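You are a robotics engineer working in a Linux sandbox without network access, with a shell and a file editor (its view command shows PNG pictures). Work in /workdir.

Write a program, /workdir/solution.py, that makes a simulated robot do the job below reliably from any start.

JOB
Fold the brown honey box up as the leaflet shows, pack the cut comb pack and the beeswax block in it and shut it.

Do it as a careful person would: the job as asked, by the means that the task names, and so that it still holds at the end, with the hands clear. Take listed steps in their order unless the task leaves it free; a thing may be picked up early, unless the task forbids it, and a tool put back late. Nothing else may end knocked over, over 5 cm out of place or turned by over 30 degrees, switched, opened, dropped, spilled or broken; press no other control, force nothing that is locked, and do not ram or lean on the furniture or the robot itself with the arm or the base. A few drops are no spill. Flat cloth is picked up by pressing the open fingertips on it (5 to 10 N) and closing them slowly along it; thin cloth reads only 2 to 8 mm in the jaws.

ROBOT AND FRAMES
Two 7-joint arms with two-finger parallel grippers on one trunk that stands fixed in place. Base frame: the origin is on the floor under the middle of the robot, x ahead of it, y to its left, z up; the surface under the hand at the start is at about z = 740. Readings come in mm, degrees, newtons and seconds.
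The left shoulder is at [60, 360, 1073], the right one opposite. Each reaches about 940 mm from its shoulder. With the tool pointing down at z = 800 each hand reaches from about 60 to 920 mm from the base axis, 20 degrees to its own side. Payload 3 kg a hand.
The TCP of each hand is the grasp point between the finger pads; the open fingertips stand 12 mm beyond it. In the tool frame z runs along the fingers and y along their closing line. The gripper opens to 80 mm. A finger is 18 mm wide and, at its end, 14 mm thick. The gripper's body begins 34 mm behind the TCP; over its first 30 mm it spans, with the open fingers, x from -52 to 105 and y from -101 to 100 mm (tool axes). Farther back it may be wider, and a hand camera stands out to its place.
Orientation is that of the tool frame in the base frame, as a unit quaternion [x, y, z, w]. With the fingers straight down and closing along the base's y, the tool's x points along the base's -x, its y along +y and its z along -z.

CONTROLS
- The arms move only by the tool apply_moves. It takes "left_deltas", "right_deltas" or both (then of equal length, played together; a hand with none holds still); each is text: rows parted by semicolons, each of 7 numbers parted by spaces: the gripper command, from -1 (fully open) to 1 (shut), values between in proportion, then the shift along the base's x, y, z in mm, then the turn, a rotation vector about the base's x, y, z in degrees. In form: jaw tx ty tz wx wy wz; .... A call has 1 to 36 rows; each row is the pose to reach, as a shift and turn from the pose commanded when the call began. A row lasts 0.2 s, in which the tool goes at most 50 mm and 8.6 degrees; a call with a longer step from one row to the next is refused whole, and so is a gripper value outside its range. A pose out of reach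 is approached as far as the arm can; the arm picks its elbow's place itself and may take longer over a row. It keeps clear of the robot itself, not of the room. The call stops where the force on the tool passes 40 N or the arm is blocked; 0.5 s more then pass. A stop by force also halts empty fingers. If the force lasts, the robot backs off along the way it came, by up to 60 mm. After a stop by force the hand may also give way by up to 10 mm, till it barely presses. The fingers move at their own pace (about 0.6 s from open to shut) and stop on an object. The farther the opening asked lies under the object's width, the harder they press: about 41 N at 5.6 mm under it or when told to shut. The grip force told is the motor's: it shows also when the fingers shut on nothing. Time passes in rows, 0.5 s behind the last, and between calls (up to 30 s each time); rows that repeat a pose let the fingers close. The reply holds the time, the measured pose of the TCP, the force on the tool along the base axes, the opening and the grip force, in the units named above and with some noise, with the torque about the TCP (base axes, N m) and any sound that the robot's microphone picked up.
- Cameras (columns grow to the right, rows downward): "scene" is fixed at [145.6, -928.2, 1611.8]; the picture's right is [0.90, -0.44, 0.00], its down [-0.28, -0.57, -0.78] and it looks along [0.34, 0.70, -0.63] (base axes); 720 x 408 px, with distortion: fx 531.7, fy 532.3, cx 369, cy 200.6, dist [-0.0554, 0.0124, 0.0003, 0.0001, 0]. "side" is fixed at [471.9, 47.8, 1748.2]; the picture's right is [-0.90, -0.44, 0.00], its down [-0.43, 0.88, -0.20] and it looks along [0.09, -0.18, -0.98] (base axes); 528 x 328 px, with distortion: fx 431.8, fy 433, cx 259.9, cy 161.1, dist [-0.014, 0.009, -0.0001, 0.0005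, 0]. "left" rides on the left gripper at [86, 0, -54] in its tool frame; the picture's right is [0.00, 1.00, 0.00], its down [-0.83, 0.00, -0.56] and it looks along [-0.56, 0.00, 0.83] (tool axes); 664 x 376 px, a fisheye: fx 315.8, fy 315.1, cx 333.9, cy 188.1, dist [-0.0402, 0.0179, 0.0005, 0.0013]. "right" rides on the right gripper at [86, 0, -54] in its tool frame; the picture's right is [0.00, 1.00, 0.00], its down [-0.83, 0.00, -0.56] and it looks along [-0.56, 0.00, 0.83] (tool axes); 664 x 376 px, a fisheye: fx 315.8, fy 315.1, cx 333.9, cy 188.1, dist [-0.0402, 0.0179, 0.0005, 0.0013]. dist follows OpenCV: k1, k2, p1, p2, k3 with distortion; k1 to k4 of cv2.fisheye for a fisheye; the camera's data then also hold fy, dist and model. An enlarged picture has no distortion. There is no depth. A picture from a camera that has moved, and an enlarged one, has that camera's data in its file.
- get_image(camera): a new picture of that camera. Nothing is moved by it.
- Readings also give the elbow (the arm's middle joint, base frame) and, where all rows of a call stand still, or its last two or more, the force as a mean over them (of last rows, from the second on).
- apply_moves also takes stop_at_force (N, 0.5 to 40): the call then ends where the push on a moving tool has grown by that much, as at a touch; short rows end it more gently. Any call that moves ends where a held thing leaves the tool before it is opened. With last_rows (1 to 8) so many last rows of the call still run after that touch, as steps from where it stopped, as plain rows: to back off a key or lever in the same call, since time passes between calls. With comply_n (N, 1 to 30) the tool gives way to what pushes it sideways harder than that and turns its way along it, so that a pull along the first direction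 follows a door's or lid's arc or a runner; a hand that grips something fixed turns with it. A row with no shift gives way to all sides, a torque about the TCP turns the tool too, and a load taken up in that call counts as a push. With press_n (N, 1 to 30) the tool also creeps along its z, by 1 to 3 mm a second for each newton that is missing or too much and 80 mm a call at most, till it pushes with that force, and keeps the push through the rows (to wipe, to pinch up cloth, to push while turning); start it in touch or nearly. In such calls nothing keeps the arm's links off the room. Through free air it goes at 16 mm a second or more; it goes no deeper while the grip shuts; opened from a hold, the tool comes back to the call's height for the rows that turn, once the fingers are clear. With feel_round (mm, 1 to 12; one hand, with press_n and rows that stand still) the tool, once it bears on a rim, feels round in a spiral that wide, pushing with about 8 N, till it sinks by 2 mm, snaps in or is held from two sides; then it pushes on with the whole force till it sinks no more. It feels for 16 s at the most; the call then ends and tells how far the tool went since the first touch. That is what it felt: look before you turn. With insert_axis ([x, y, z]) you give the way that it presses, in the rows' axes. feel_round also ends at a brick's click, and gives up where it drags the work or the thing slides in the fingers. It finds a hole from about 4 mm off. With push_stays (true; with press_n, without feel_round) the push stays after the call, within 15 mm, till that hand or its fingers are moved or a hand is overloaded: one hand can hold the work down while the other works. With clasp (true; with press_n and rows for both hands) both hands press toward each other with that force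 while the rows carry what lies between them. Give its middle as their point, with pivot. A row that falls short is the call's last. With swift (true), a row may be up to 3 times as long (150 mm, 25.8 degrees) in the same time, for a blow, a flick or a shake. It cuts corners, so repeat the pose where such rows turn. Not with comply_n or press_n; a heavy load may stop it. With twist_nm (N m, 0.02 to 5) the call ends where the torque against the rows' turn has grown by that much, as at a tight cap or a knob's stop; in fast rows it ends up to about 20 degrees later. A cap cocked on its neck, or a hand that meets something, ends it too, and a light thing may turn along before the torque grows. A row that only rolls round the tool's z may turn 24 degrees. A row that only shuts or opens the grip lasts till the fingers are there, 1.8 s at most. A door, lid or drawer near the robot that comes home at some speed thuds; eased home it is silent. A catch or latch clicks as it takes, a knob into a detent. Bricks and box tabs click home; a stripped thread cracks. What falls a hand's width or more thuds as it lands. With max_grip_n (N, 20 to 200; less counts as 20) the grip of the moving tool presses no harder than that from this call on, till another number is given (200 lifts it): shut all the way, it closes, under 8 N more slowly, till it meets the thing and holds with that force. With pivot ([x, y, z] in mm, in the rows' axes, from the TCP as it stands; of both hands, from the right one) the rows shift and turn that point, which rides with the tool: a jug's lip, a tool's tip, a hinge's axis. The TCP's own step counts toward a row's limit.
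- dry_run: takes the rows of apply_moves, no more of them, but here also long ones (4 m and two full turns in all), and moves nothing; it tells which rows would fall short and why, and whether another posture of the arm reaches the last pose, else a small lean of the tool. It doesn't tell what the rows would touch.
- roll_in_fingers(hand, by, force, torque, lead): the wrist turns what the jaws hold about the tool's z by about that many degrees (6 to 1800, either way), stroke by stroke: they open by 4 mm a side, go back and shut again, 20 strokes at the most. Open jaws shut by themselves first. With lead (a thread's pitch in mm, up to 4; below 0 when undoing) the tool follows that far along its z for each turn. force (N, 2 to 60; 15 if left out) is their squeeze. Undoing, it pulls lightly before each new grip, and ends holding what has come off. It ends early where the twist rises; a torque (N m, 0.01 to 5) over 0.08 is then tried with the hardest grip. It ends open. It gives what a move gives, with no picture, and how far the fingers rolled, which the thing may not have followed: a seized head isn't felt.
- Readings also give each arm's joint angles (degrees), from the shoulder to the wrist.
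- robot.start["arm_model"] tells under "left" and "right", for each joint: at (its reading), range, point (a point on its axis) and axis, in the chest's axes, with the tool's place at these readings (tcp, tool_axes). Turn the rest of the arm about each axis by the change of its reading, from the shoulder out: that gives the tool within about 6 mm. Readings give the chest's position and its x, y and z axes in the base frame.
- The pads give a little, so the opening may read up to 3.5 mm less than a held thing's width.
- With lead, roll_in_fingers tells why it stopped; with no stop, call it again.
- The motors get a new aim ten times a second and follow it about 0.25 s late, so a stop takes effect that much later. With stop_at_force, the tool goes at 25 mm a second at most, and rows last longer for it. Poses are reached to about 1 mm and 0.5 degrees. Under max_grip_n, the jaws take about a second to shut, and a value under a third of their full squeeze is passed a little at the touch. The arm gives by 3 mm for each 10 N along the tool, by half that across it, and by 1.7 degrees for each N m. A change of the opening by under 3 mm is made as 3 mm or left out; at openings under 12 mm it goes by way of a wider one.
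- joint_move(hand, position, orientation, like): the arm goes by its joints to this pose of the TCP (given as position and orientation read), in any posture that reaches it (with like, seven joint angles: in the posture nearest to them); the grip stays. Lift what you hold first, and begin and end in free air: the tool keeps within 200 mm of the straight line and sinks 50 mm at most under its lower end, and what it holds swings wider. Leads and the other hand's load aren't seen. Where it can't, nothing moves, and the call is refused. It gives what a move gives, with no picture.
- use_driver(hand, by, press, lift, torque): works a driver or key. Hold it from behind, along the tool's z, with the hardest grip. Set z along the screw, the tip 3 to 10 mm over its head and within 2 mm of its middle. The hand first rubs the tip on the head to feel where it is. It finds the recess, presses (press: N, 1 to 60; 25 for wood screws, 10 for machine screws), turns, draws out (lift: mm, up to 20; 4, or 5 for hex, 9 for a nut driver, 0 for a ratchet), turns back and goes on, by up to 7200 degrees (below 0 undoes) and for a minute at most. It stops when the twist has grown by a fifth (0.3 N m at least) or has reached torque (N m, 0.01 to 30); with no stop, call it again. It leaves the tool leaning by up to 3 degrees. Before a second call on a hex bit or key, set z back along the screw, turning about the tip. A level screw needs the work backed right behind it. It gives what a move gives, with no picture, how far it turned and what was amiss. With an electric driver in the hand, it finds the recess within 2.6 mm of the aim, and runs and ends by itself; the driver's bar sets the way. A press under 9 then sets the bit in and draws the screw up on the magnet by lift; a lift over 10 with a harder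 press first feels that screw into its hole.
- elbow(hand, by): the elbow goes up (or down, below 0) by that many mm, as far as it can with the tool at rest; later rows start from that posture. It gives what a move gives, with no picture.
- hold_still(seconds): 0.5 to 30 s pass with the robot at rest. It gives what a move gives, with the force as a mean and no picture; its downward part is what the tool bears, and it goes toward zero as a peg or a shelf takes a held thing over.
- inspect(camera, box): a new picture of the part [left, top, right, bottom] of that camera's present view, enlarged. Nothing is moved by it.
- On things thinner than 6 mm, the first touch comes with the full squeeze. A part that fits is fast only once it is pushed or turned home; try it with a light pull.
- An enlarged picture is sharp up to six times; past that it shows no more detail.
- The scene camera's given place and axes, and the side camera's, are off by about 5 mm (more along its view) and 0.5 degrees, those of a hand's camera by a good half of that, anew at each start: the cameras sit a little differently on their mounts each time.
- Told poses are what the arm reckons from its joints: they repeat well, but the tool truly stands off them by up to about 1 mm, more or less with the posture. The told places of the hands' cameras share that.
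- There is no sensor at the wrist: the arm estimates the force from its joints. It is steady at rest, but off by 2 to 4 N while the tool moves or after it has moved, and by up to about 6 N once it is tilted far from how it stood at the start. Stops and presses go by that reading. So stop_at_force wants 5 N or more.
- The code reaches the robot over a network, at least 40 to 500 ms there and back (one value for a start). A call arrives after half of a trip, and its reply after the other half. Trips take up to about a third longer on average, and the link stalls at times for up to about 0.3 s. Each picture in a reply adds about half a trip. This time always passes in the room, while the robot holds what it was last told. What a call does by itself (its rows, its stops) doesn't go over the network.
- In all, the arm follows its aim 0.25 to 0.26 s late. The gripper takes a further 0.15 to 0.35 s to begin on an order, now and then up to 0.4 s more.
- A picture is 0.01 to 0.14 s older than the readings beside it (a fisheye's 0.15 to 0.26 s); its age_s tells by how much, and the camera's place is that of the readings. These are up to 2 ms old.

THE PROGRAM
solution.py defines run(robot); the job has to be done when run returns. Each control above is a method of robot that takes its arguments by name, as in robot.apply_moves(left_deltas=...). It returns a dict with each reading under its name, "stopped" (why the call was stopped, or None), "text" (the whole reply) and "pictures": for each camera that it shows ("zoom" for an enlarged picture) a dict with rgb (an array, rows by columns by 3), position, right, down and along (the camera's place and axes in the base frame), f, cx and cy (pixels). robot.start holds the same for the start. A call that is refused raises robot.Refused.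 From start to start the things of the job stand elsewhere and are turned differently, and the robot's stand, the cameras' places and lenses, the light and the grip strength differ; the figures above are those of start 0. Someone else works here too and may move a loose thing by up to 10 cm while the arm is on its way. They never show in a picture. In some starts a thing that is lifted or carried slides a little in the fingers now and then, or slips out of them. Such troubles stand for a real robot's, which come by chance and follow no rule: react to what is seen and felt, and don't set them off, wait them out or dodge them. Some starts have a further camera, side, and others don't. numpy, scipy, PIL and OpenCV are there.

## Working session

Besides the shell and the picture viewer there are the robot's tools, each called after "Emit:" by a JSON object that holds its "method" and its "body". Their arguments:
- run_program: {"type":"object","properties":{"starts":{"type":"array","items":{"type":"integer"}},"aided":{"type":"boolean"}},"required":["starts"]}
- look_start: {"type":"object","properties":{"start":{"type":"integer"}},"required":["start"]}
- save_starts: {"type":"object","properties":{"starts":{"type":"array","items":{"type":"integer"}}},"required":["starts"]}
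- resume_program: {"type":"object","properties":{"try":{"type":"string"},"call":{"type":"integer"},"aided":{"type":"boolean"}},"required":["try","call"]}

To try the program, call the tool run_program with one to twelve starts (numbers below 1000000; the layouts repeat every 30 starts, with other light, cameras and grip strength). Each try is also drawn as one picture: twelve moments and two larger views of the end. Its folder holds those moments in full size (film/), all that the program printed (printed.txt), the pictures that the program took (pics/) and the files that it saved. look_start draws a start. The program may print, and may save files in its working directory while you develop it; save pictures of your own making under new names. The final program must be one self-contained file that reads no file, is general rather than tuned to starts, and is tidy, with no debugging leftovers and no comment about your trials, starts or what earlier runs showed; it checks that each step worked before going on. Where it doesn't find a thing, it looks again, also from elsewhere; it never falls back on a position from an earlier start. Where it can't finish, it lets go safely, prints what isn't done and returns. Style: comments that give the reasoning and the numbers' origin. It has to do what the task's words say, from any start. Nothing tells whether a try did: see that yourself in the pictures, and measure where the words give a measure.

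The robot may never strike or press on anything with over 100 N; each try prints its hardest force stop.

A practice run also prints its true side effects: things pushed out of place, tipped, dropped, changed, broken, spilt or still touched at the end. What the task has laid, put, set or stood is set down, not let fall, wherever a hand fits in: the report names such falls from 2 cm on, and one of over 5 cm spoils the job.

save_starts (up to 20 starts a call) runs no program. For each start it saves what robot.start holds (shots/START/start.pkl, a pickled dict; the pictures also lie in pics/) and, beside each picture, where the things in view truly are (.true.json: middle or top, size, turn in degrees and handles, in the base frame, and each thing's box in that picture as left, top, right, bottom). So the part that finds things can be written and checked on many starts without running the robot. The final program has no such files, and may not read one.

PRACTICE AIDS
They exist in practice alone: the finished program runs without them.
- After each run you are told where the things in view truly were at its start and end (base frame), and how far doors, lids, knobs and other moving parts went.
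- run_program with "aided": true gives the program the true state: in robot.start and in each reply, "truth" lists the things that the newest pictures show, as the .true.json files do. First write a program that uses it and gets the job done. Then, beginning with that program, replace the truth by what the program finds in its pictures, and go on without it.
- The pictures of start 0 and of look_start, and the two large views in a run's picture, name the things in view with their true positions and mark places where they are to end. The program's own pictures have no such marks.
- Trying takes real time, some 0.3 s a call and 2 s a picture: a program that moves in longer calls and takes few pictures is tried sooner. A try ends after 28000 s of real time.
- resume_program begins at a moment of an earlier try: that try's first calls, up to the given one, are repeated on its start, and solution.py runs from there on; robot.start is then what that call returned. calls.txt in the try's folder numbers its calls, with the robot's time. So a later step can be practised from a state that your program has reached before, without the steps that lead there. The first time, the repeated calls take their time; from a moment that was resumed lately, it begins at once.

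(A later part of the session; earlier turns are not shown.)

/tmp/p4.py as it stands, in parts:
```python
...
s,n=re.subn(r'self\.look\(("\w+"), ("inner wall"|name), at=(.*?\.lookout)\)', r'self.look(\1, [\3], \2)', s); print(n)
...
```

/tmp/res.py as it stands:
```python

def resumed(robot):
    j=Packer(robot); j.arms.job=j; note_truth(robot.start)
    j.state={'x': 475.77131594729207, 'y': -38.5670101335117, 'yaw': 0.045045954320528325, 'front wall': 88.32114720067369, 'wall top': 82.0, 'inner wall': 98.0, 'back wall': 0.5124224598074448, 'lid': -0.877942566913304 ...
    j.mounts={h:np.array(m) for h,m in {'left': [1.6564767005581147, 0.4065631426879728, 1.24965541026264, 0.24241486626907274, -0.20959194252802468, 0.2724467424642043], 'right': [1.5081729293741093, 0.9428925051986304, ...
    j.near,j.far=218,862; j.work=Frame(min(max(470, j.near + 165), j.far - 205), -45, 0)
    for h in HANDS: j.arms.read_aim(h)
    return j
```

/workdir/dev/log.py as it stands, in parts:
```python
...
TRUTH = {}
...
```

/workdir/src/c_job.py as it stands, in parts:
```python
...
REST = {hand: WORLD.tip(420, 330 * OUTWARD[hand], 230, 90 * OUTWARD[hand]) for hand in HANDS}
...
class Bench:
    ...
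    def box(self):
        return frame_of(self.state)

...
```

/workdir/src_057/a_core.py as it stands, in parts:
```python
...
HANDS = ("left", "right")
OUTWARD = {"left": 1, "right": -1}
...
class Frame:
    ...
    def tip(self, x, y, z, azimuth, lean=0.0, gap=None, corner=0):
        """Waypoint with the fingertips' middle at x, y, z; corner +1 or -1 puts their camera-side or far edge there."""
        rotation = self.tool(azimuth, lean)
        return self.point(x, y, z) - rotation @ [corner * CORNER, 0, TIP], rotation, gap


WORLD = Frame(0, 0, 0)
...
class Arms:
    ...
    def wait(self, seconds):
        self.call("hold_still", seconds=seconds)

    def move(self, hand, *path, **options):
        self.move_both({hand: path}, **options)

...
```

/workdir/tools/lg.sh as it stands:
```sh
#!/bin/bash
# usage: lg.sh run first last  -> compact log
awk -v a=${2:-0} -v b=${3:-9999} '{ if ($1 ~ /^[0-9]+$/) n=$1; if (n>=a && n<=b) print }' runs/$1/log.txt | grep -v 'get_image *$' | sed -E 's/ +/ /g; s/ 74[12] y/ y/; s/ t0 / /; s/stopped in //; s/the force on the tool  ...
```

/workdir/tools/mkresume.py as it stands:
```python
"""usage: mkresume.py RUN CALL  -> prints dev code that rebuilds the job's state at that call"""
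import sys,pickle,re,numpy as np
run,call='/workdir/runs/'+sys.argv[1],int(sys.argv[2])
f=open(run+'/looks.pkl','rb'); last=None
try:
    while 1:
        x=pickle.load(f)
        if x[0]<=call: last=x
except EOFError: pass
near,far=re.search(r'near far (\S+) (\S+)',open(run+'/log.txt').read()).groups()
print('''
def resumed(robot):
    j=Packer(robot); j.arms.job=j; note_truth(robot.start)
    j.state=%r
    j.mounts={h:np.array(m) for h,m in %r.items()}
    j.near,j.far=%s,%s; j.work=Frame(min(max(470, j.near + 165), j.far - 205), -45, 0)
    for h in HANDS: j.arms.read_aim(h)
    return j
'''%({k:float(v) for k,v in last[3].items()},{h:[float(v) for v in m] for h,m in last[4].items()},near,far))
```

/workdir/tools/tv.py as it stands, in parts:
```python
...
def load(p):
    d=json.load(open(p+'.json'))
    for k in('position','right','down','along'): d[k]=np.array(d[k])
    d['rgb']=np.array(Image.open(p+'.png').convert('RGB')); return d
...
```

```bash
cd /workdir; tools/lg.sh 061_start59 255 305 230
```

```text
255 560.2 stroke:850 box 539 -41 y0.5 R(2.3 -127.3 34.7)(2.4 -82.0 8.1) g52.5 f0.0 F(0 -2 15) iw=14 wt=1 
256 563.9 stroke:851 box 539 -40 y0.5 RF15 hold_still lfe=83 
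257 565.7 stroke:856 box 539 -40 y0.4 R(1.0 -130.0 48.1)(1.0 -83.0 19.8) g54.9 f0.0 F(0 2 -0) 
258 567.5 stroke:857 box 539 -40 y0.4 R(1.1 -152.9 110.7)(1.0 -73.1 110.3) g79.8 f0.0 F(-1 -0 -1) 
259 569.1 view:517 box 539 -40 y0.4 R(-21.1 -10.7 164.4)(-21.1 69.1 164.5) g79.8 f0.1 F(-0 1 -1) 
 SEE 540.0 -39.2 y0.5 err(1.0 0.8 0.2) iw=14/14 rs=81/79 rfe=80/83 rbe=81/81 ls=81/80 lfe=83/83 lbe=82/82 ag 0.94 0.94 True
261 571.7 bite:820 box 539 -40 y0.4 R(1.7 -156.2 6.2)(1.3 -88.5 10.9) g67.9 f0.1 F(1 -1 -1) 
262 573.5 bite:821 box 539 -40 y0.4 R(2.1 -156.1 1.0)(1.8 -88.7 5.5) g67.5 f0.2 F(1 -0 2) 
263 575.4 bite:823 box 539 -38 y0.7 R(1.1 -150.3 0.8)(1.4 -82.2 5.0) g68.2 f1.1 F(-0 -4 2) 
264 577.3 bite:825 box 539 -36 y0.7 R(1.7 -151.1 1.8)(1.6 -83.2 2.6) g67.9 f0.0 F(-3 -6 18) wt=2 
265 578.3 bite:827 box 539 -36 y0.7 R(1.7 -151.1 1.3)(1.6 -83.2 2.5) g67.9 f0.1 F(-5 -7 23) 
266 579.7 bite:829 box 539 -36 y0.7 R(1.9 -150.8 1.5)(1.7 -83.3 2.5) g67.5 f5.9 F(-6 -5 22) 
267 585.3 bite:829 box 539 -36 y0.7 R(2.0 -150.5 1.5)(1.9 -83.3 2.5) g67.2 f12.7 F(-5 -5 22) iw=15 wt=1 
268 589.8 stroke:850 box 539 -36 y0.7 R(2.1 -126.8 33.1)(2.2 -81.9 8.0) g51.4 f0.0 F(-2 -4 20) iw=64 wt=12 
269 593.5 stroke:851 box 539 -36 y0.7 RF20 hold_still 
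270 595.3 stroke:856 box 539 -28 y0.7 R(0.7 -136.0 43.8)(0.7 -91.1 17.9) g51.8 f0.1 F(1 1 -0) iw=34 wt=3 fw=1 
271 597.0 stroke:857 box 539 -28 y0.7 R(0.2 -160.7 109.2)(0.5 -80.9 109.6) g79.8 f0.0 F(1 -1 -1) 
272 598.6 view:517 box 539 -28 y0.7 R(-21.2 -18.7 165.1)(-20.9 61.1 165.2) g79.8 f0.0 F(-1 0 -1) 
 SEE 540.0 -26.5 y0.7 err(1.1 1.5 -0.0) wt=-1/3 iw=38/34 rs=80/79 rfe=81/83 rbe=80/81 ls=81/80 lfe=83/83 lbe=82/82 ag 0.93 0.93 True
274 602.6 rest:526 box 539 -28 y0.7 R(-82.8 -300.8 230.3)(-162.6 -300.0 230.3) g79.8 f0.1 F(-1 1 -0) [ 13 -26 -9 159 -5 47 -81] [ 36 -30 -33 158 -21 49 -70]
275 604.2 rest:533 box 539 -28 y0.7 joint_move [ 13 -26 -9 159 -5 47 -81] [ 14 -26 -9 159 -6 47 -81]
276 607.5 view:517 box 539 -28 y0.7 R(14.0 21.6 204.9)(14.0 -58.2 205.0) g79.8 f0.1 F(-1 -2 -0) 
278 612.5 view:517 box 539 -28 y0.7 R(7.8 -56.3 205.1)(-23.7 17.1 204.7) g79.8 f0.2 F(1 -1 -1) 
279 613.9 view:517 box 539 -28 y0.7 R(-11.2 -58.9 204.1)(-11.0 20.9 204.2) g79.8 f0.1 F(1 -1 -1) 
 SEE 539.5 -26.4 y0.7 err(0.6 1.6 -0.1) wt=-1/3 iw=39/34 rs=81/79 rfe=80/83 rbe=79/81 ls=82/80 lfe=82/83 lbe=81/82 ag 0.93 0.93 True
281 618.2 rest:526 box 539 -28 y0.7 R(-82.7 -301.1 229.4)(-162.5 -300.3 229.6) g79.8 f0.0 F(-0 -0 -1) [ 13 -26 -9 159 -5 47 -81] [ 34 -29 -31 158 -19 49 -71]
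282 619.6 rest:533 box 539 -28 y0.7 joint_move [ 13 -26 -9 159 -5 47 -81] [ 14 -26 -10 159 -6 47 -81]
283 622.9 raise_front:1059 box 539 -28 y1.0 R(-0.3 -176.6 10.0)(-0.3 -176.6 10.0) g0.0 f16.9 F(-0 -0 -0) 
284 627.1 raise_front:1061 box 539 -28 y0.7 L(-23.3 41.1 13.1)(26.4 40.9 13.1) g49.7 f0.0 F(-1 -1 2) rbe=80 lbe=81 
285 630.4 raise_front:1062 box 539 -28 y0.5 L(-22.4 40.7 5.5)(27.3 40.9 6.2) g49.7 f0.1 F(-3 4 21) rs=78 ls=82 rbe=76 lbe=78 
286 639.1 raise_front:1063 box 539 -28 y0.4 LF20 R(0.9 -30.7 47.3)(0.9 -30.7 47.3) g0.0 f17.3 F(-1 -1 0) iw=36 wt=1 fw=0 rs=79 lbe=77 bw=1 
287 639.9 raise_front:1063 box 539 -28 y0.4 LF20 R(1.2 -28.8 44.5)(1.2 -28.8 44.5) g0.0 f17.5 F(-1 -1 0) 
288 646.6 raise_front:1066 box 539 -28 y0.4 LF20 hold_still 
289 650.6 raise_front:1067 box 539 -28 y0.4 LF20 R(1.9 -127.2 99.1)(1.9 -127.2 99.1) g0.0 f17.1 F(-1 2 -1) 
290 651.9 lift_off:662 box 539 -28 y0.4 L(-25.0 40.9 82.2)(24.7 41.1 82.2) g49.7 f0.1 F(2 1 0) rs=80 bw=0 
291 654.8 rest:526 box 539 -28 y0.0 L(-144.4 358.0 229.8)(-94.7 358.2 230.0) g49.7 f0.0 F(1 -1 1) [ 14 -26 -10 159 -6 47 -80] [ -8 19 28 136 2 25 -73]
292 657.0 rest:526 box 539 -28 y0.4 R(-120.5 -301.1 229.8)(-120.5 -301.1 229.8) g0.0 f17.3 F(0 -2 -1) [ 14 -26 -10 159 -6 47 -81] [-16 -27 22 159 14 48 -96]
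293 658.7 rest:533 box 539 -28 y0.4 joint_move [ 14 -26 -10 159 -6 47 -81] [ 13 -26 -9 159 -6 47 -81]
294 662.1 view:517 box 539 -28 y0.4 R(13.1 21.8 204.3)(13.2 -58.0 204.4) g79.8 f0.0 F(1 -2 -0) 
296 667.1 view:517 box 539 -28 y0.4 R(7.0 -55.9 204.7)(-24.9 17.2 204.8) g79.8 f0.0 F(-0 -1 -1) 
297 668.5 view:517 box 539 -28 y0.4 R(-11.3 -58.5 204.6)(-11.6 21.3 204.5) g79.8 f0.0 F(1 1 -0) 
 SEE 539.4 -26.5 y0.5 err(0.4 1.5 0.2) wt=18/1 iw=21/36 rs=81/80 rfe=80/83 rbe=73/76 ls=84/82 lfe=82/83 lbe=75/77 ag 0.91 0.93 True
299 672.5 rest:526 box 539 -28 y0.4 R(-81.0 -301.1 230.0)(-160.8 -301.1 229.8) g79.8 f0.1 F(1 0 -2) [ 14 -26 -10 159 -6 47 -80] [ 34 -29 -30 158 -19 49 -71]
300 674.0 rest:533 box 539 -28 y0.4 joint_move [ 14 -26 -10 159 -6 47 -81] [ 14 -26 -10 159 -6 47 -81]
301 677.2 raise_front:1059 box 539 -28 y0.0 R(2.4 -176.8 10.6)(2.4 -176.8 10.6) g0.0 f17.3 F(-0 -0 1) 
302 681.5 raise_front:1061 box 539 -28 y0.4 L(-24.4 41.1 13.6)(25.3 41.1 13.4) g49.7 f0.1 F(0 0 1) 
303 684.7 raise_front:1062 box 540 -28 y0.4 L(-24.5 40.6 5.4)(25.2 40.7 5.8) g49.7 f0.6 F(-5 2 21) rs=81 rbe=75 lbe=76 
304 693.4 raise_front:1063 box 541 -28 y0.5 LF20 R(-1.5 -30.5 47.4)(-1.5 -30.5 47.4) g0.0 f17.1 F(-2 1 -0) iw=37 rs=82 ls=83 
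305 694.6 raise_front:1063 box 541 -28 y0.5 LF20 R(-0.9 -28.9 44.2)(-0.9 -28.9 44.2) g0.0 f17.7 F(-0 -0 -0) 
```

```bash
cd /workdir; cp -r src src_061; python3 tools/mkresume.py 061_start59 282 > /tmp/res.py
cat > exp/e35.py <<'EOF'
def run(robot):
    j=resumed(robot); box=j.box
    def show(tag):
        j.arms.call("get_image", camera="scene"); print(tag,[(n[:2],round(TRUTH.get(n,{}).get('now',-99))) for n in ('front wall','wall top','inner wall')], np.round(box.axes.T@j.arms.readings['right_force']))
    def pushing(y, z, lean):
        return box.tip(0, y, z, -90, lean, 0, corner=-1)
    try:
        show('before')
        j.move("right", pushing(-170, 90, 10), pushing(-170, 12, 14), mm=25)
        j.holder = "left"
        j.move("left", *(box.tip(0, 39, z, 90, 18, 50) for z in (80, 13)), mm=25)
        j.move("left", box.tip(0, 39, -3, 90, 18), mm=1.3)
        for step in ((-155, 10, 14), (-143, 16, 14), (-136.5,23,15), (-130, 30, 16), (-121,39,18), (-112, 48, 20), (-90, 58, 22)):
            j.move("right", pushing(*step), mm=5); show(step)
        j.move("right", pushing(-120, 90, 10), pushing(-170, 90, 10), pushing(-170, 12, 14), mm=25); show('again')
        for step in ((-155, 10, 22), (-143, 16, 25), (-136.5,23,27), (-130, 30, 30), (-121,39,31), (-112, 48, 32), (-90, 58, 32), (-62,64,30), (-42,63,28), (-29,57,26), (-22,48,26)):
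            j.move("right", pushing(*step), mm=5); show(step)
        j.wait(6)
        j.move("right", pushing(-35, 70, 20), pushing(-80, 90, 20), pushing(-120, 100, 10), mm=8); show('after')
    except Trouble as e: print(e)
EOF
./mkd /tmp/res.py exp/e35.py; for r in runs/057_* runs/061_*; do echo -n "$r "; awk '/SEE/{last=$0} /raise_front/{if(!f){f=1; match(last,/iw=[-0-9]+\/[-0-9]+/); printf "%s ", substr(last,RSTART,RLENGTH)}} f==1&&/SEE/{f=2; print $0}' $r/log.txt | grep -oE '(fw|wt|iw)=[-0-9]+/[-0-9]+' | tr '\n' ' '; echo; done
```

```text
runs/057_start30 iw=22/26 fw=53/55 wt=29/30 iw=30/28 
runs/057_start35 iw=23/22 fw=55/55 wt=27/33 iw=30/24 
runs/057_start37 iw=22/24 fw=54/55 wt=28/32 iw=31/26 
runs/057_start39 iw=25/27 fw=52/53 wt=28/30 iw=29/28 
runs/057_start41 iw=25/27 fw=54/55 wt=29/31 iw=31/28 
runs/057_start42 iw=25/27 fw=55/55 wt=29/31 iw=30/28 
runs/057_start44 iw=25/26 fw=54/55 wt=30/32 iw=31/28 
runs/057_start45 iw=26/27 fw=54/55 wt=29/31 iw=30/28 
runs/057_start47 iw=22/25 fw=56/55 wt=29/32 iw=30/27 
runs/057_start48 iw=24/26 fw=53/55 wt=30/31 iw=30/27 
runs/057_start49 iw=26/25 fw=52/55 wt=29/31 iw=31/27 
runs/057_start50 iw=25/25 fw=56/55 wt=26/30 iw=26/26 
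runs/061_start31 iw=21/24 fw=53/56 wt=29/30 iw=29/26 
runs/061_start32 iw=23/26 fw=54/56 wt=29/31 iw=29/27 
runs/061_start33 iw=22/24 fw=53/55 wt=29/32 iw=30/26 
runs/061_start43 iw=22/23 fw=66/50 wt=-0/25 iw=23/25 
runs/061_start51 iw=25/24 fw=54/55 wt=30/34 iw=31/26 
runs/061_start52 iw=24/25 fw=54/55 wt=30/31 iw=29/27 
runs/061_start53 iw=24/25 fw=54/54 wt=28/32 iw=30/27 
runs/061_start55 iw=21/24 fw=53/55 wt=30/32 iw=29/26 
runs/061_start56 
runs/061_start57 iw=23/25 fw=54/55 wt=29/33 iw=31/27 
runs/061_start58 iw=23/24 fw=51/55 wt=30/31 iw=33/25 
runs/061_start59 iw=39/34 wt=18/1 iw=21/36 
```

Emit:
{"method": "resume_program", "body": {"try": "061_start59", "call": 282, "aided": true}}

```text
start 59: the program ran to its end; ended at 674 s after 45 calls; force stops 0; side effects: honey box is still touched; honey box right back ear is still touched; honey box left back ear is still touched; picture: runs/062_start59/film.png
truly, at the start (base frame, mm): brown honey box middle [600.0, -17.0, 741.0], turned -74.0 degrees; cut comb pack middle [606.0, 234.0, 750.0], turned -32.0 degrees; brown honey box inside top [602.0, -17.0, 743.0], turned -74.0 degrees; beeswax block middle [471.0, -196.0, 748.0], turned 176.0 degrees; brown honey box right front ear middle [544.0, -135.0, 741.0], turned to -0.0 degrees (shut 90.0, open 0.0); brown honey box inner wall middle [472.0, -53.0, 741.0], turned to 0.0 degrees (shut 90.0, open 0.0); brown honey box wall top middle [496.0, -47.0, 741.0], turned to -0.0 degrees (shut 90.0, open 0.0); brown honey box front wall middle [520.0, -40.0, 741.0], turned to -0.0 degrees (shut 90.0, open 0.0); brown honey box right side middle [627.0, -112.0, 741.0], turned to 0.0 degrees (shut 90.0, open 0.0); brown honey box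 left side middle [574.0, 77.0, 741.0], turned to 0.0 degrees (shut 90.0, open 0.0); brown honey box left front ear middle [492.0, 54.0, 741.0], turned to -0.0 degrees (shut 90.0, open 0.0); brown honey box right back ear middle [706.0, -89.0, 741.0], turned to 0.0 degrees (shut 90.0, open 0.0); brown honey box left back ear middle [653.0, 99.0, 741.0], turned to 0.0 degrees (shut 90.0, open 0.0); brown honey box back wall middle [680.0, 5.0, 741.0], turned to -0.0 degrees (shut 90.0, open 0.0); brown honey box left lid wing middle [734.0, 111.0, 741.0], turned to 0.0 degrees (shut 90.0, open 0.0)
truly, at the end (base frame, mm): brown honey box middle [540.0, -28.0, 741.0], turned 0.0 degrees; cut comb pack middle [470.0, -401.0, 750.0], turned -89.0 degrees; brown honey box inside top [540.0, -26.0, 743.0], turned 0.0 degrees; beeswax block middle [600.0, -402.0, 748.0], turned -90.0 degrees; brown honey box back wall middle [539.0, 55.0, 742.0], turned to 0.6 degrees (shut 90.0, open 0.0); brown honey box right back ear middle [597.0, 37.0, 767.0], turned to 75.1 degrees (shut 90.0, open 0.0); brown honey box left back ear middle [484.0, 35.0, 766.0], turned to 77.3 degrees (shut 90.0, open 0.0); brown honey box right side middle [620.0, -28.0, 763.0], turned to 79.8 degrees (shut 90.0, open 0.0); brown honey box left side middle [460.0, -28.0, 763.0], turned to 82.6 degrees (shut 90.0, open 0.0); brown honey box inner wall middle [540.0, -155.0, 756.0], turned to 41.0 degrees (shut 90.0, open 0.0); brown honey box wall top middle [540.0, -136.0, 742.0], turned to 1.3 degrees (shut 90.0, open 0.0); brown honey box lid middle [539.0, 133.0, 742.0], turned to -0.1 degrees (shut 90.0, open 0.0); brown honey box right front ear middle [594.0, -89.0, 767.0], turned to 83.0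 degrees (shut 90.0, open 0.0); brown honey box front wall middle [540.0, -111.0, 742.0], turned to -0.1 degrees (shut 90.0, open 0.0); brown honey box left front ear middle [487.0, -90.0, 766.0], turned to 83.2 degrees (shut 90.0, open 0.0); brown honey box right lid wing middle [627.0, 136.0, 742.0], turned to 0.3 degrees (shut 90.0, open 0.0)
truly, parts that move: brown honey box right front ear turns from 90 (shut) to 0 (open) degrees: -0 at the start, -24.4 to 144.9 on the way, 83 at the end; brown honey box inner wall turns from 90 (shut) to 0 (open) degrees: 0 at the start, -0.2 to 82.9 on the way, 41 at the end; brown honey box wall top turns from 90 (shut) to 0 (open) degrees: -0 at the start, -0.4 to 12.2 on the way, 1.3 at the end; brown honey box front wall turns from 90 (shut) to 0 (open) degrees: -0 at the start, -0.1 to 14 on the way, -0.1 at the end; brown honey box right side turns from 90 (shut) to 0 (open) degrees: 0 at the start, 0 to 147.1 on the way, 79.8 at the end; brown honey box left side turns from 90 (shut) to 0 (open) degrees: 0 at the start, 0 to 148.6 on the way, 82.6 at the end; brown honey box left front ear turns from 90 (shut) to 0 (open) degrees: -0 at the start, -27.9 to 144.8 on the way, 83.2 at the end; brown honey box right back ear turns from 90 (shut) to 0 (open) degrees: 0 at the start, -24.8 to 142.1 on the way, 75.1 at the end
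before [('fr', 1), ('wa', 3), ('in', 34)] [-1.  0. -1.]
(-155, 10, 14) [('fr', 1), ('wa', 3), ('in', 34)] [-1.  0. -1.]
(-143, 16, 14) [('fr', 1), ('wa', 3), ('in', 35)] [-1. -0.  0.]
(-136.5, 23, 15) [('fr', 2), ('wa', 5), ('in', 43)] [-3. -2. -1.]
(-130, 30, 16) [('fr', 5), ('wa', 7), ('in', 49)] [-2. -4.  0.]
(-121, 39, 18) [('fr', 10), ('wa', 9), ('in', 53)] [-1. -3. -1.]
(-112, 48, 20) [('fr', 14), ('wa', 12), ('in', 62)] [-2. -4. -1.]
(-90, 58, 22) [('fr', 0), ('wa', 1), ('in', 36)] [-1. -0. -2.]
again [('fr', 0), ('wa', 1), ('in', 36)] [-2. -3. -2.]
(-155, 10, 22) [('fr', 0), ('wa', 1), ('in', 36)] [-1. -2. -1.]
(-143, 16, 25) [('fr', 0), ('wa', 1), ('in', 36)] [-1. -1.  0.]
(-136.5, 23, 27) [('fr', 2), ('wa', 4), ('in', 42)] [-2. -3.  0.]
(-130, 30, 30) [('fr', 5), ('wa', 5), ('in', 48)] [-0. -2. -2.]
(-121, 39, 31) [('fr', 10), ('wa', 8), ('in', 56)] [-1. -3.  0.]
(-112, 48, 32) [('fr', 11), ('wa', 11), ('in', 69)] [-0. -4. -0.]
(-90, 58, 32) [('fr', 7), ('wa', 12), ('in', 83)] [ 1. -4.  0.]
(-62, 64, 30) [('fr', 0), ('wa', 1), ('in', 41)] [-0. -1. -1.]
(-42, 63, 28) [('fr', 0), ('wa', 1), ('in', 41)] [ 1. -1.  1.]
(-29, 57, 26) [('fr', 0), ('wa', 1), ('in', 41)] [1. 1. 0.]
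(-22, 48, 26) [('fr', 0), ('wa', 1), ('in', 41)] [-1. -0. -1.]
after [('fr', 0), ('wa', 1), ('in', 41)] [-0.  0. -1.]
```

```bash
cd /workdir; cat > exp/e35.py <<'EOF'
def run(robot):
    j=resumed(robot); box=j.box
    def show(tag):
        j.arms.call("get_image", camera="scene"); print(tag,[(n[:2],round(TRUTH.get(n,{}).get('now',-99))) for n in ('front wall','wall top','inner wall')], np.round(box.axes.T@j.arms.readings['right_force']))
    def pushing(y, z, lean):
        return box.tip(0, y, z, -90, lean, 0, corner=-1)
    try:
        show('before')
        j.move("right", pushing(-170, 90, 10), pushing(-170, 14, 20), mm=25)
        j.holder = "left"
        j.move("left", *(box.tip(0, 39, z, 90, 18, 50) for z in (80, 13)), mm=25)
        j.move("left", box.tip(0, 39, -3, 90, 18), mm=1.3)
        for step in ((-155, 11, 22), (-141, 12, 24), (-129,17,26), (-124,21,28), (-119, 26, 30), (-108, 38, 30), (-88, 55, 28), (-62,64,25), (-42,63,26), (-29,57,26), (-22,48,26)):
            j.move("right", pushing(*step), mm=5); show(step)
        j.wait(6)
        j.move("right", pushing(-35, 70, 20), pushing(-80, 90, 20), pushing(-120, 100, 10), mm=8); show('after')
    except Trouble as e: print(e)
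EOF
./mkd /tmp/res.py exp/e35.py
```

```text
(no output)
```

Emit:
{"method": "resume_program", "body": {"try": "061_start59", "call": 282, "aided": true}}

```text
start 59: the program ran to its end; ended at 661 s after 29 calls; force stops 0; side effects: honey box is still touched; picture: runs/063_start59/film.png
truly, at the start (base frame, mm): brown honey box middle [600.0, -17.0, 741.0], turned -74.0 degrees; cut comb pack middle [606.0, 234.0, 750.0], turned -32.0 degrees; brown honey box inside top [602.0, -17.0, 743.0], turned -74.0 degrees; beeswax block middle [471.0, -196.0, 748.0], turned 176.0 degrees; brown honey box right front ear middle [544.0, -135.0, 741.0], turned to -0.0 degrees (shut 90.0, open 0.0); brown honey box inner wall middle [472.0, -53.0, 741.0], turned to 0.0 degrees (shut 90.0, open 0.0); brown honey box wall top middle [496.0, -47.0, 741.0], turned to -0.0 degrees (shut 90.0, open 0.0); brown honey box front wall middle [520.0, -40.0, 741.0], turned to -0.0 degrees (shut 90.0, open 0.0); brown honey box right side middle [627.0, -112.0, 741.0], turned to 0.0 degrees (shut 90.0, open 0.0); brown honey box left side middle [574.0, 77.0, 741.0], turned to 0.0 degrees (shut 90.0, open 0.0); brown honey box left front ear middle [492.0, 54.0, 741.0], turned to -0.0 degrees (shut 90.0, open 0.0); brown honey box right back ear middle [706.0, -89.0, 741.0], turned to 0.0 degrees (shut 90.0, open 0.0); brown honey box left back ear middle [653.0, 99.0, 741.0], turned to 0.0 degrees (shut 90.0, open 0.0); brown honey box back wall middle [680.0, 5.0, 741.0], turned to -0.0 degrees (shut 90.0, open 0.0); brown honey box left lid wing middle [734.0, 111.0, 741.0], turned to 0.0 degrees (shut 90.0, open 0.0)
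truly, at the end (base frame, mm): brown honey box middle [540.0, -27.0, 741.0], turned 1.0 degrees; cut comb pack middle [470.0, -401.0, 750.0], turned -89.0 degrees; brown honey box inside top [540.0, -26.0, 743.0], turned 1.0 degrees; beeswax block middle [600.0, -402.0, 748.0], turned -90.0 degrees; brown honey box back wall middle [539.0, 56.0, 742.0], turned to 0.7 degrees (shut 90.0, open 0.0); brown honey box right back ear middle [595.0, 40.0, 765.0], turned to 70.2 degrees (shut 90.0, open 0.0); brown honey box left back ear middle [484.0, 36.0, 766.0], turned to 77.7 degrees (shut 90.0, open 0.0); brown honey box inner wall middle [540.0, -107.0, 802.0], turned to 34.8 degrees (shut 90.0, open 0.0); brown honey box wall top middle [540.0, -115.0, 780.0], turned to 26.0 degrees (shut 90.0, open 0.0); brown honey box right side middle [619.0, -27.0, 763.0], turned to 83.2 degrees (shut 90.0, open 0.0); brown honey box left side middle [461.0, -28.0, 763.0], turned to 83.0 degrees (shut 90.0, open 0.0); brown honey box front wall middle [540.0, -102.0, 759.0], turned to 53.4 degrees (shut 90.0, open 0.0); brown honey box right front ear middle [593.0, -88.0, 766.0], turned to 83.3 degrees (shut 90.0, open 0.0); brown honey box lid middle [538.0, 134.0, 742.0], turned to -0.1 degrees (shut 90.0, open 0.0); brown honey box left front ear middle [488.0, -89.0, 766.0], turned to 83.6 degrees (shut 90.0, open 0.0); brown honey box right lid wing middle [626.0, 137.0, 743.0], turned to 0.3 degrees (shut 90.0, open 0.0)
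truly, parts that move: brown honey box right front ear turns from 90 (shut) to 0 (open) degrees: -0 at the start, -0 to 130.2 on the way, 83.3 at the end; brown honey box inner wall turns from 90 (shut) to 0 (open) degrees: 0 at the start, 0 to 56.9 on the way, 34.8 at the end; brown honey box wall top turns from 90 (shut) to 0 (open) degrees: -0 at the start, -0 to 49 on the way, 26 at the end; brown honey box front wall turns from 90 (shut) to 0 (open) degrees: -0 at the start, -0.1 to 94.2 on the way, 53.4 at the end; brown honey box right side turns from 90 (shut) to 0 (open) degrees: 0 at the start, 0 to 83.2 on the way, 83.2 at the end; brown honey box left side turns from 90 (shut) to 0 (open) degrees: 0 at the start, 0 to 83.2 on the way, 83 at the end; brown honey box left front ear turns from 90 (shut) to 0 (open) degrees: -0 at the start, -0 to 130.9 on the way, 83.6 at the end; brown honey box right back ear turns from 90 (shut) to 0 (open) degrees: 0 at the start, 0 to 81 on the way, 70.2 at the end
before [('fr', 1), ('wa', 3), ('in', 34)] [-1.  0. -1.]
(-155, 11, 22) [('fr', 1), ('wa', 3), ('in', 34)] [-1.  1. -0.]
(-141, 12, 24) [('fr', 1), ('wa', 3), ('in', 34)] [-1.  1.  0.]
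(-129, 17, 26) [('fr', 0), ('wa', 5), ('in', 48)] [-4. -4.  2.]
(-124, 21, 28) [('fr', 0), ('wa', 7), ('in', 53)] [-2. -4.  2.]
(-119, 26, 30) [('fr', 11), ('wa', 7), ('in', 45)] [-2. -2.  0.]
(-108, 38, 30) [('fr', 14), ('wa', 6), ('in', 36)] [-2. -3. -2.]
(-88, 55, 28) [('fr', 54), ('wa', 6), ('in', 36)] [-2. -2. -1.]
(-62, 64, 25) [('fr', 82), ('wa', 5), ('in', 36)] [-2. -4. -1.]
(-42, 63, 26) [('fr', 91), ('wa', 10), ('in', 49)] [-1. -6.  1.]
(-29, 57, 26) [('fr', 94), ('wa', 27), ('in', 57)] [-3. -7.  7.]
(-22, 48, 26) [('fr', 94), ('wa', 44), ('in', 48)] [ -4. -12.  23.]
after [('fr', 53), ('wa', 26), ('in', 35)] [ 0.  2. -0.]
```

```bash
cd /workdir; cat > /tmp/fk.py <<'EOF'
import pickle,numpy as np
from scipy.spatial.transform import Rotation as R
from scipy.optimize import least_squares
s=pickle.load(open('shots/0/start.pkl','rb'))
exec(open('src/a_core.py').read())
np.set_printoptions(precision=1,suppress=True)
m=s['arm_model']; print(m['left'].keys() if isinstance(m['left'],dict) else type(m['left']))
chest=np.array(s['chest position'])
for hand in HANDS:
    a=m[hand]; J=a['joints']
    print([j['range'] for j in J])
    def fk(q):
        Rm=np.eye(3); t=np.zeros(3); pts=[]
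        for j,qi in zip(J,q):
            ax=np.array(j['axis']); p=np.array(j['point'])
            pts.append(Rm@p+t+chest)
            r=R.from_rotvec(ax*np.radians(qi-j['at'])).as_matrix()
            t=t+Rm@(p-r@p); Rm=Rm@r
        return Rm@np.array(a['tcp'])+t+chest, Rm@np.array(a['tool_axes']).T, pts
    print(hand,'elbow at REST', fk([13,-26,-9,159,-5,46,-81])[2][3], fk([13,-26,-9,159,-5,46,-81])[0], fk([13,-26,-9,159,-5,46,-81])[1].round(2).tolist())
    for y in (330,420,450):
        P,Rm,_=WORLD.tip(420,y*OUTWARD[hand],230,90*OUTWARD[hand])
        def res(q):
            p,r,pts=fk(q)
            d=P[:2]-[60,360*OUTWARD[hand]]; d/=np.linalg.norm(d); e=pts[3][:2]-[60,360*OUTWARD[hand]]
            return np.r_[p-P, 100*R.from_matrix(r@Rm.T).as_rotvec(), 0.3*(d[0]*e[1]-d[1]*e[0])]
        o=least_squares(res,[13,-26,-9,159,-5,46,-81]); print(y,o.x,o.cost,fk(o.x)[2][3])
EOF
python3 /tmp/fk.py
```

```text
dict_keys(['at', 'range', 'point', 'axis', 'slides', 'tcp', 'tool_axes'])Traceback (most recent call last):
  File "/tmp/fk.py", line 10, in <module>
    a=m[hand]; J=a['joints']
                 ~^^^^^^^^^^
KeyError: 'joints'
```

```bash
cd /workdir; sed -i "s/J=a\['joints'\]/J=[{k:a[k][i] for k in ('at','range','point','axis')} for i in range(7)]/" /tmp/fk.py; python3 /tmp/fk.py
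```

```text
dict_keys(['at', 'range', 'point', 'axis', 'slides', 'tcp', 'tool_axes'])
[[-164.0, 164.0], [-99.0, 99.0], [-164.0, 164.0], [6.0, 174.0], [-164.0, 164.0], [-33.0, 179.0], [-209.0, 119.0]]
left elbow at REST [  -0.5  387.2 1392.7] [423.1 330.4 984.3] [[-0.01, 1.0, 0.01], [1.0, 0.01, -0.01], [-0.01, 0.01, -1.0]]
330 [  4.8 -25.7  -0.  159.1  -0.   46.5 -85.2] 2.619340682344268e-26 [  -2.   365.2 1393.6]
420 [ -9.4 -24.9  -0.  158.5  -0.   46.4 -99.5] 8.027252207784043e-27 [   2.8  350.5 1394.4]
450 [ -14.   -23.7   -0.1  157.5   -0.    46.2 -104. ] 4.842913350670691e-27 [  10.3  347.6 1395.5]
[[-164.0, 164.0], [-99.0, 99.0], [-164.0, 164.0], [6.0, 174.0], [-164.0, 164.0], [-33.0, 179.0], [-209.0, 119.0]]
right elbow at REST [  -0.5 -387.3 1392.7] [ 423.1 -330.6  984.4] [[-0.01, -1.0, 0.01], [-1.0, 0.01, 0.01], [-0.01, -0.01, -1.0]]
330 [  4.7 -25.6   0.1 159.1   0.   46.5 -85.2] 5.8757624087074985e-25 [  -1.9 -365.2 1393.6]
420 [ -9.5 -24.9   0.  158.5   0.   46.4 -99.5] 1.8321468608005131e-25 [   2.9 -350.5 1394.4]
450 [ -14.1  -23.7    0.   157.5    0.    46.2 -104. ] 1.441506581154122e-25 [  10.4 -347.6 1395.5]
```

```bash
cd /workdir; for r in runs/057_* runs/061_*; do echo -n "${r:5} "; grep SEE $r/log.txt | grep -oE ' lf=[-0-9]+/[-0-9?]+' | uniq | tr -d '\n' | cut -c1-130 | tr '\n' ' '; grep SEE $r/log.txt | tail -1 | grep -oE ' (bw|l)=[-0-9]+/[-0-9?]+' | tr -d '\n'; echo; done; tools/lg.sh 061_start52 440 500 200
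```

```text
057_start30  lf=18/17 lf=67/69 lf=69/69 lf=67/69 lf=87/86  bw=88/87 l=92/93
057_start35  lf=19/18 lf=75/76 lf=78/76 lf=76/76 lf=75/76 lf=76/76 lf=87/84  bw=89/87 l=92/96
057_start37  lf=18/17 lf=72/74 lf=73/74 lf=74/74 lf=73/74 lf=74/74 lf=87/84  bw=88/87 l=94/96
057_start39  lf=17/18 lf=69/70 lf=67/70 lf=70/70 lf=68/70 lf=87/87  bw=88/87 l=94/93
057_start41  lf=19/17 lf=72/73 lf=73/73 lf=72/73 lf=71/73 lf=87/87  bw=89/87 l=92/92
057_start42  lf=18/17 lf=73/75 lf=75/75 lf=73/75 lf=87/87  bw=88/87 l=91/93
057_start44  lf=2/1 lf=19/17 lf=66/68 lf=67/68 lf=66/68 lf=87/85  bw=91/87 l=88/94
057_start45  lf=19/18 lf=72/73 lf=75/73 lf=72/73 lf=71/73 lf=87/86  bw=89/87 l=92/93
057_start47  lf=18/17 lf=71/72 lf=70/72 lf=71/72 lf=87/86  bw=90/87 l=89/94
057_start48  lf=2/0 lf=18/17 lf=74/76 lf=76/76 lf=74/76 lf=75/76 lf=74/76 lf=87/87  bw=90/87 l=88/93
057_start49  lf=17/17 lf=67/69 lf=69/69 lf=70/69 lf=66/69 lf=67/69 lf=68/69 lf=87/85  bw=88/87 l=92/94
057_start50  lf=19/18 lf=72/73 lf=75/73 lf=74/73 lf=70/73 lf=77/73 lf=87/86  bw=90/87 l=89/93
061_start31  lf=17/17 lf=69/69 lf=68/69 lf=71/69 lf=64/69 lf=69/69 lf=68/69 lf=87/84  bw=90/87 l=92/96
061_start32  lf=19/18 lf=71/73 lf=72/73 lf=71/73 lf=87/86  bw=89/87 l=92/93
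061_start33  lf=18/18 lf=71/73 lf=72/73 lf=71/73 lf=87/86  bw=88/87 l=92/93
061_start43  lf=2/0 lf=18/17 lf=73/75 lf=75/75 lf=74/75 lf=75/75 lf=74/75 lf=87/84  bw=86/87 l=98/95
061_start51  lf=18/17 lf=70/72 lf=72/72 lf=70/72 lf=87/86  bw=86/87 l=94/94
061_start52  lf=17/17 lf=63/64 lf=62/64 lf=63/64 lf=80/81 lf=81/81 lf=78/81 lf=80/81 lf=87/89  bw=90/87 l=88/90
061_start53  lf=19/17 lf=68/70 lf=70/70 lf=71/70 lf=69/70 lf=69/69 lf=87/86  bw=89/87 l=92/94
061_start55  lf=17/16 lf=71/73 lf=72/73 lf=73/72 lf=72/72 lf=87/84  bw=89/87 l=94/95
061_start56 
061_start57  lf=18/17 lf=73/75 lf=75/75 lf=73/75 lf=74/75 lf=87/86  bw=90/87 l=89/93
061_start58  lf=18/17 lf=74/75 lf=75/75 lf=73/75 lf=74/75 lf=87/84  bw=86/87 l=97/95
061_start59 
440 910.0 stroke:856 box 493 -49 y0.0 L(1.0 202.6 17.4)(1.0 244.7 33.4) g45.1 f0.0 F(-1 1 -1) lf=17 
441 911.4 stroke:857 box 493 -49 y0.0 L(0.5 186.1 111.6)(0.7 266.2 111.8) g80.1 f0.0 F(-1 1 0) 
442 913.0 view:517 box 493 -49 y0.0 L(-20.9 44.8 164.5)(-20.8 124.9 164.5) g80.1 f0.1 F(-1 2 1) 
 SEE 494.2 -47.3 y0.2 err(1.2 1.7 0.2) fw=87/89 wt=87/86 iw=92/93 lf=17/17 rs=90/89 rfe=82/90 rbe=81/78 rlw=89/90 ls=88/89 lfe=82/90 lbe=81/78 llw=95/95 ag 0.96 0.96 True
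444 915.8 bite:820 box 493 -49 y0.0 L(0.6 186.3 10.3)(0.7 257.2 5.5) g71.1 f0.1 F(-2 1 0) 
445 917.6 bite:821 box 493 -49 y0.0 L(0.7 186.2 5.4)(0.7 256.9 1.0) g70.8 f0.0 F(-4 2 6) 
446 919.4 bite:823 box 493 -51 y0.4 L(1.4 180.0 5.0)(1.8 251.3 0.9) g71.4 f0.0 F(-4 4 4) 
447 921.2 bite:825 box 493 -52 y0.0 L(1.3 179.9 2.8)(1.3 250.9 1.6) g71.1 f0.1 F(-8 6 20) 
448 922.0 bite:827 box 493 -52 y0.0 L(1.4 179.9 2.6)(1.4 251.0 1.2) g71.1 f0.1 F(-10 7 25) 
449 923.4 bite:829 box 493 -52 y0.0 L(1.3 179.9 2.7)(1.4 250.5 1.7) g70.6 f8.3 F(-9 6 23) lf=18 
450 931.4 stroke:850 box 494 -60 y0.0 L(1.8 187.9 7.5)(1.6 212.9 20.7) g28.3 f0.1 F(-0 7 20) lf=113 
451 936.0 stroke:851 box 494 -60 y0.0 LF20 hold_still 
452 938.8 stroke:853 box 494 -63 y0.0 L(1.7 188.4 6.0)(1.5 244.2 25.2) g59.1 f0.0 F(-3 -0 15) lf=64 
453 940.6 stroke:856 box 493 -62 y0.4 L(1.9 189.4 17.7)(2.2 245.6 38.4) g59.9 f0.0 F(-1 0 -1) 
454 942.0 stroke:857 box 493 -62 y0.4 L(2.3 193.7 109.6)(2.8 273.8 109.6) g80.1 f0.1 F(-2 0 -1) 
455 943.6 view:517 box 493 -62 y0.4 L(-20.8 52.1 164.5)(-20.8 132.2 164.6) g80.1 f0.1 F(-1 2 1) 
 SEE 494.1 -60.4 y0.1 err(1.1 1.6 -0.2) fw=87/89 wt=86/86 iw=92/93 lf=63/64 rs=90/89 rfe=82/90 rbe=81/78 rlw=90/90 ls=88/89 lfe=82/90 lbe=81/78 llw=95/95 ag 0.98 0.98 True
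457 946.7 stroke:839 box 493 -62 y0.4 L(1.6 180.2 9.7)(1.7 238.3 31.0) g61.9 f0.1 F(-3 1 -0) 
458 949.0 stroke:841 box 493 -62 y0.0 L(0.8 179.6 5.8)(0.8 237.1 25.7) g60.8 f0.0 F(-7 3 16) 
459 952.8 stroke:850 box 493 -73 y-0.4 L(2.1 190.2 4.5)(1.9 231.9 10.1) g42.0 f0.0 F(-3 2 3) lf=69 STOP row 16 (left hand):  at 40 N 
460 956.6 draw_out:636 box 493 -84 y-0.4 L(1.4 179.2 71.3)(0.9 246.0 80.6) g67.5 f0.0 F(-2 1 -2) lf=64 
461 957.6 draw_out:638 box 493 -84 y-0.4 L(1.6 179.6 151.0)(1.3 246.4 160.3) g67.5 f0.1 F(-2 1 -0) 
462 960.8 rest:526 box 493 -84 y-0.4 L(-109.7 413.3 227.9)(-42.2 413.8 228.3) g67.5 f0.1 F(-1 1 0) [ 41 -32 -38 158 -25 50 -66] [ 31 -28 -28 158 -18 48 -72]
463 962.4 rest:533 box 493 -84 y-0.4 joint_move [ 14 -26 -9 159 -6 46 -81] [ 31 -28 -28 158 -18 48 -72]
464 965.6 view:517 box 493 -84 y-0.4 L(-21.3 61.3 165.1)(-22.1 141.4 165.2) g80.1 f0.0 F(-3 2 0) 
 SEE 494.7 -81.1 y0.0 err(1.6 2.9 0.4) fw=87/89 wt=86/86 iw=92/93 lf=63/64 rs=89/89 rfe=82/90 rbe=81/78 rlw=90/90 ls=88/89 lfe=82/90 lbe=81/78 llw=95/95 ag 0.93 0.96 True
466 969.4 rest:526 box 493 -84 y-0.4 L(-115.5 413.4 229.9)(-35.4 413.7 229.9) g80.1 f0.1 F(-3 0 -1) [ 12 -26 -8 159 -5 47 -82] [ 31 -28 -28 158 -18 48 -72]
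467 972.4 slide:886 box 493 -84 y-0.4 R(121.1 4.4 15.6)(41.0 4.0 15.6) g80.1 f0.0 F(-2 -1 -0) 
468 973.8 slide:887 box 493 -84 y-0.4 R(121.0 4.0 10.1)(40.9 3.6 10.1) g80.1 f0.0 F(-1 -1 -0) 
469 978.1 slide:888 box 497 -84 y0.4 R(78.0 2.7 10.5)(75.2 2.7 10.5) g2.8 f19.7 F(-1 -1 -0) 
470 979.1 slide:891 box 497 -84 744 y0.0 t1 R(77.9 3.3 12.8)(75.1 3.3 12.8) g2.8 f19.5 F(-1 0 -1) 
471 980.4 slide:893 box 489 -47 743 y0.0 t1 R(78.3 2.4 13.3)(75.5 2.4 13.3) g2.8 f18.8 F(-1 -1 -1) 
472 981.8 slide:895 box 489 -48 y0.0 R(116.9 3.3 13.0)(37.1 3.3 12.8) g79.8 f0.0 F(-1 -1 -0) 
473 983.0 slide:896 box 489 -48 y0.0 R(116.7 3.3 103.2)(36.9 3.3 102.8) g79.8 f0.0 F(0 -1 0) 
474 984.6 view:517 box 489 -48 y0.0 R(-25.3 -18.5 165.0)(-105.1 -18.2 164.9) g79.8 f0.1 F(-1 0 0) 
 SEE 489.9 -46.7 y0.1 err(0.9 1.3 0.1) fw=90/89 wt=86/86 iw=92/93 lf=62/64 rs=91/89 rfe=86/90 rbe=78/78 rlw=92/90 ls=90/89 lfe=85/90 lbe=81/78 llw=92/95 ag 0.87 0.86 True
476 988.0 rest:526 box 489 -48 y0.0 R(-28.3 -280.1 230.2)(-108.1 -280.1 230.0) g79.8 f0.1 F(-1 1 -2) [ 12 -26 -8 159 -5 47 -82] [ 39 -31 -36 158 -23 50 -67]
477 989.6 rest:533 box 489 -48 y0.0 joint_move [ 12 -26 -8 159 -5 47 -82] [ 14 -26 -9 159 -6 46 -81]
478 992.9 view:517 box 489 -48 y0.0 L(-20.7 38.7 165.4)(-21.2 118.8 165.5) g80.1 f0.3 F(-2 1 0) 
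 SEE 490.3 -46.2 y-0.1 err(1.3 1.8 -0.1) fw=87/89 wt=86/86 iw=92/93 lf=63/64 rs=90/89 rfe=86/90 rbe=80/78 rlw=90/90 ls=90/89 lfe=85/90 lbe=81/78 llw=92/95 ag 0.99 0.98 True
480 995.9 stroke:839 box 489 -48 y0.0 L(1.8 180.4 11.2)(2.0 238.6 32.3) g61.9 f0.1 F(-2 2 -0) 
481 998.1 stroke:841 box 489 -48 y0.0 L(2.0 180.5 6.2)(2.2 238.0 26.1) g60.8 f0.1 F(-4 5 14) 
482 1005.6 stroke:850 box 490 -53 y0.0 L(2.7 185.2 7.5)(2.8 202.8 15.9) g19.6 f0.1 F(-3 4 20) lf=140 
483 1010.2 stroke:851 box 490 -53 y0.0 LF20 hold_still 
484 1013.4 stroke:853 box 491 -55 y0.0 L(1.9 186.1 6.3)(1.9 231.8 22.3) g48.4 f0.1 F(0 -0 14) lf=81 
485 1015.2 stroke:856 box 490 -54 y0.4 L(2.2 186.1 17.6)(2.7 232.5 34.5) g49.3 f0.0 F(-2 1 -1) 
486 1016.6 stroke:857 box 490 -54 y0.4 L(2.0 190.7 110.6)(3.0 270.8 110.2) g80.1 f0.1 F(-2 0 -1) 
487 1018.2 view:517 box 490 -54 y0.4 L(-21.6 45.5 165.2)(-21.1 125.6 165.1) g80.1 f0.0 F(-2 1 1) 
 SEE 490.9 -52.9 y0.0 err(0.9 1.1 -0.3) fw=88/89 wt=84/86 iw=92/93 lf=80/81 rs=90/89 rfe=86/90 rbe=80/78 rlw=90/90 ls=90/89 lfe=85/90 lbe=81/78 llw=92/95 ag 1.00 1.00 True
489 1022.0 rest:526 box 490 -54 y0.4 L(-107.2 385.2 230.4)(-27.1 384.4 230.6) g80.1 f0.0 F(-3 -0 -0) [ 16 -26 -12 159 -7 47 -80] [ 14 -26 -9 159 -6 46 -81]
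490 1024.3 start_back_wall:1249 box 490 -54 y0.4 L(59.4 166.7 92.2)(89.1 166.4 92.2) g29.7 f0.1 F(-4 1 1) 
491 1026.7 hold_front:1192 box 490 -54 y0.4 R(20.4 -51.5 56.3)(-19.4 -51.2 56.4) g39.8 f0.0 F(0 -2 1) 
492 1028.9 hold_front:1193 box 490 -54 y0.4 R(20.6 -51.0 52.1)(-19.2 -50.7 52.1) g39.8 f0.0 F(-2 -0 14) fw=90 
493 1031.0 hold_front:1194 box 490 -54 y0.4 RF14 hold_still 
494 1033.6 start_back_wall:1251 box 490 -54 y0.4 L(59.1 167.3 19.7)(88.8 167.1 19.7) g29.7 f0.1 F(-3 2 2) RF14 
495 1034.8 start_back_wall:1252 box 490 -54 y0.0 L(71.2 167.7 19.7)(73.7 167.7 19.7) g2.5 f32.0 F(-4 2 2) RF13 
496 1039.2 start_back_wall:1253 box 491 -56 746 y0.0 t5 L(71.6 112.0 95.4)(74.1 112.1 95.4) g2.5 f31.4 F(0 9 -2) RF13 rbe=80 l=33 bw=24 lfe=91 fw=91 
497 1042.8 start_back_wall:1254 box 491 -56 743 y0.0 t2 RF13 hold_still rbe=84 l=23 bw=37 
498 1045.0 start_back_wall:1255 box 491 -55 y0.0 L(70.8 146.5 61.5)(73.3 146.5 61.5) g2.5 f32.2 F(-2 -0 0) RF13 rbe=81 l=15 bw=16 lfe=90 
499 1046.2 start_back_wall:1256 box 491 -55 y0.0 L(60.0 147.4 61.5)(84.6 147.5 61.5) g24.6 f0.0 F(-2 2 1) RF12 l=12 bw=13 
500 1048.2 start_back_wall:1257 box 491 -55 y0.0 L(59.4 124.4 108.7)(84.0 124.4 108.7) g24.6 f0.1 F(-2 2 -2) RF12 lbe=82 
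```

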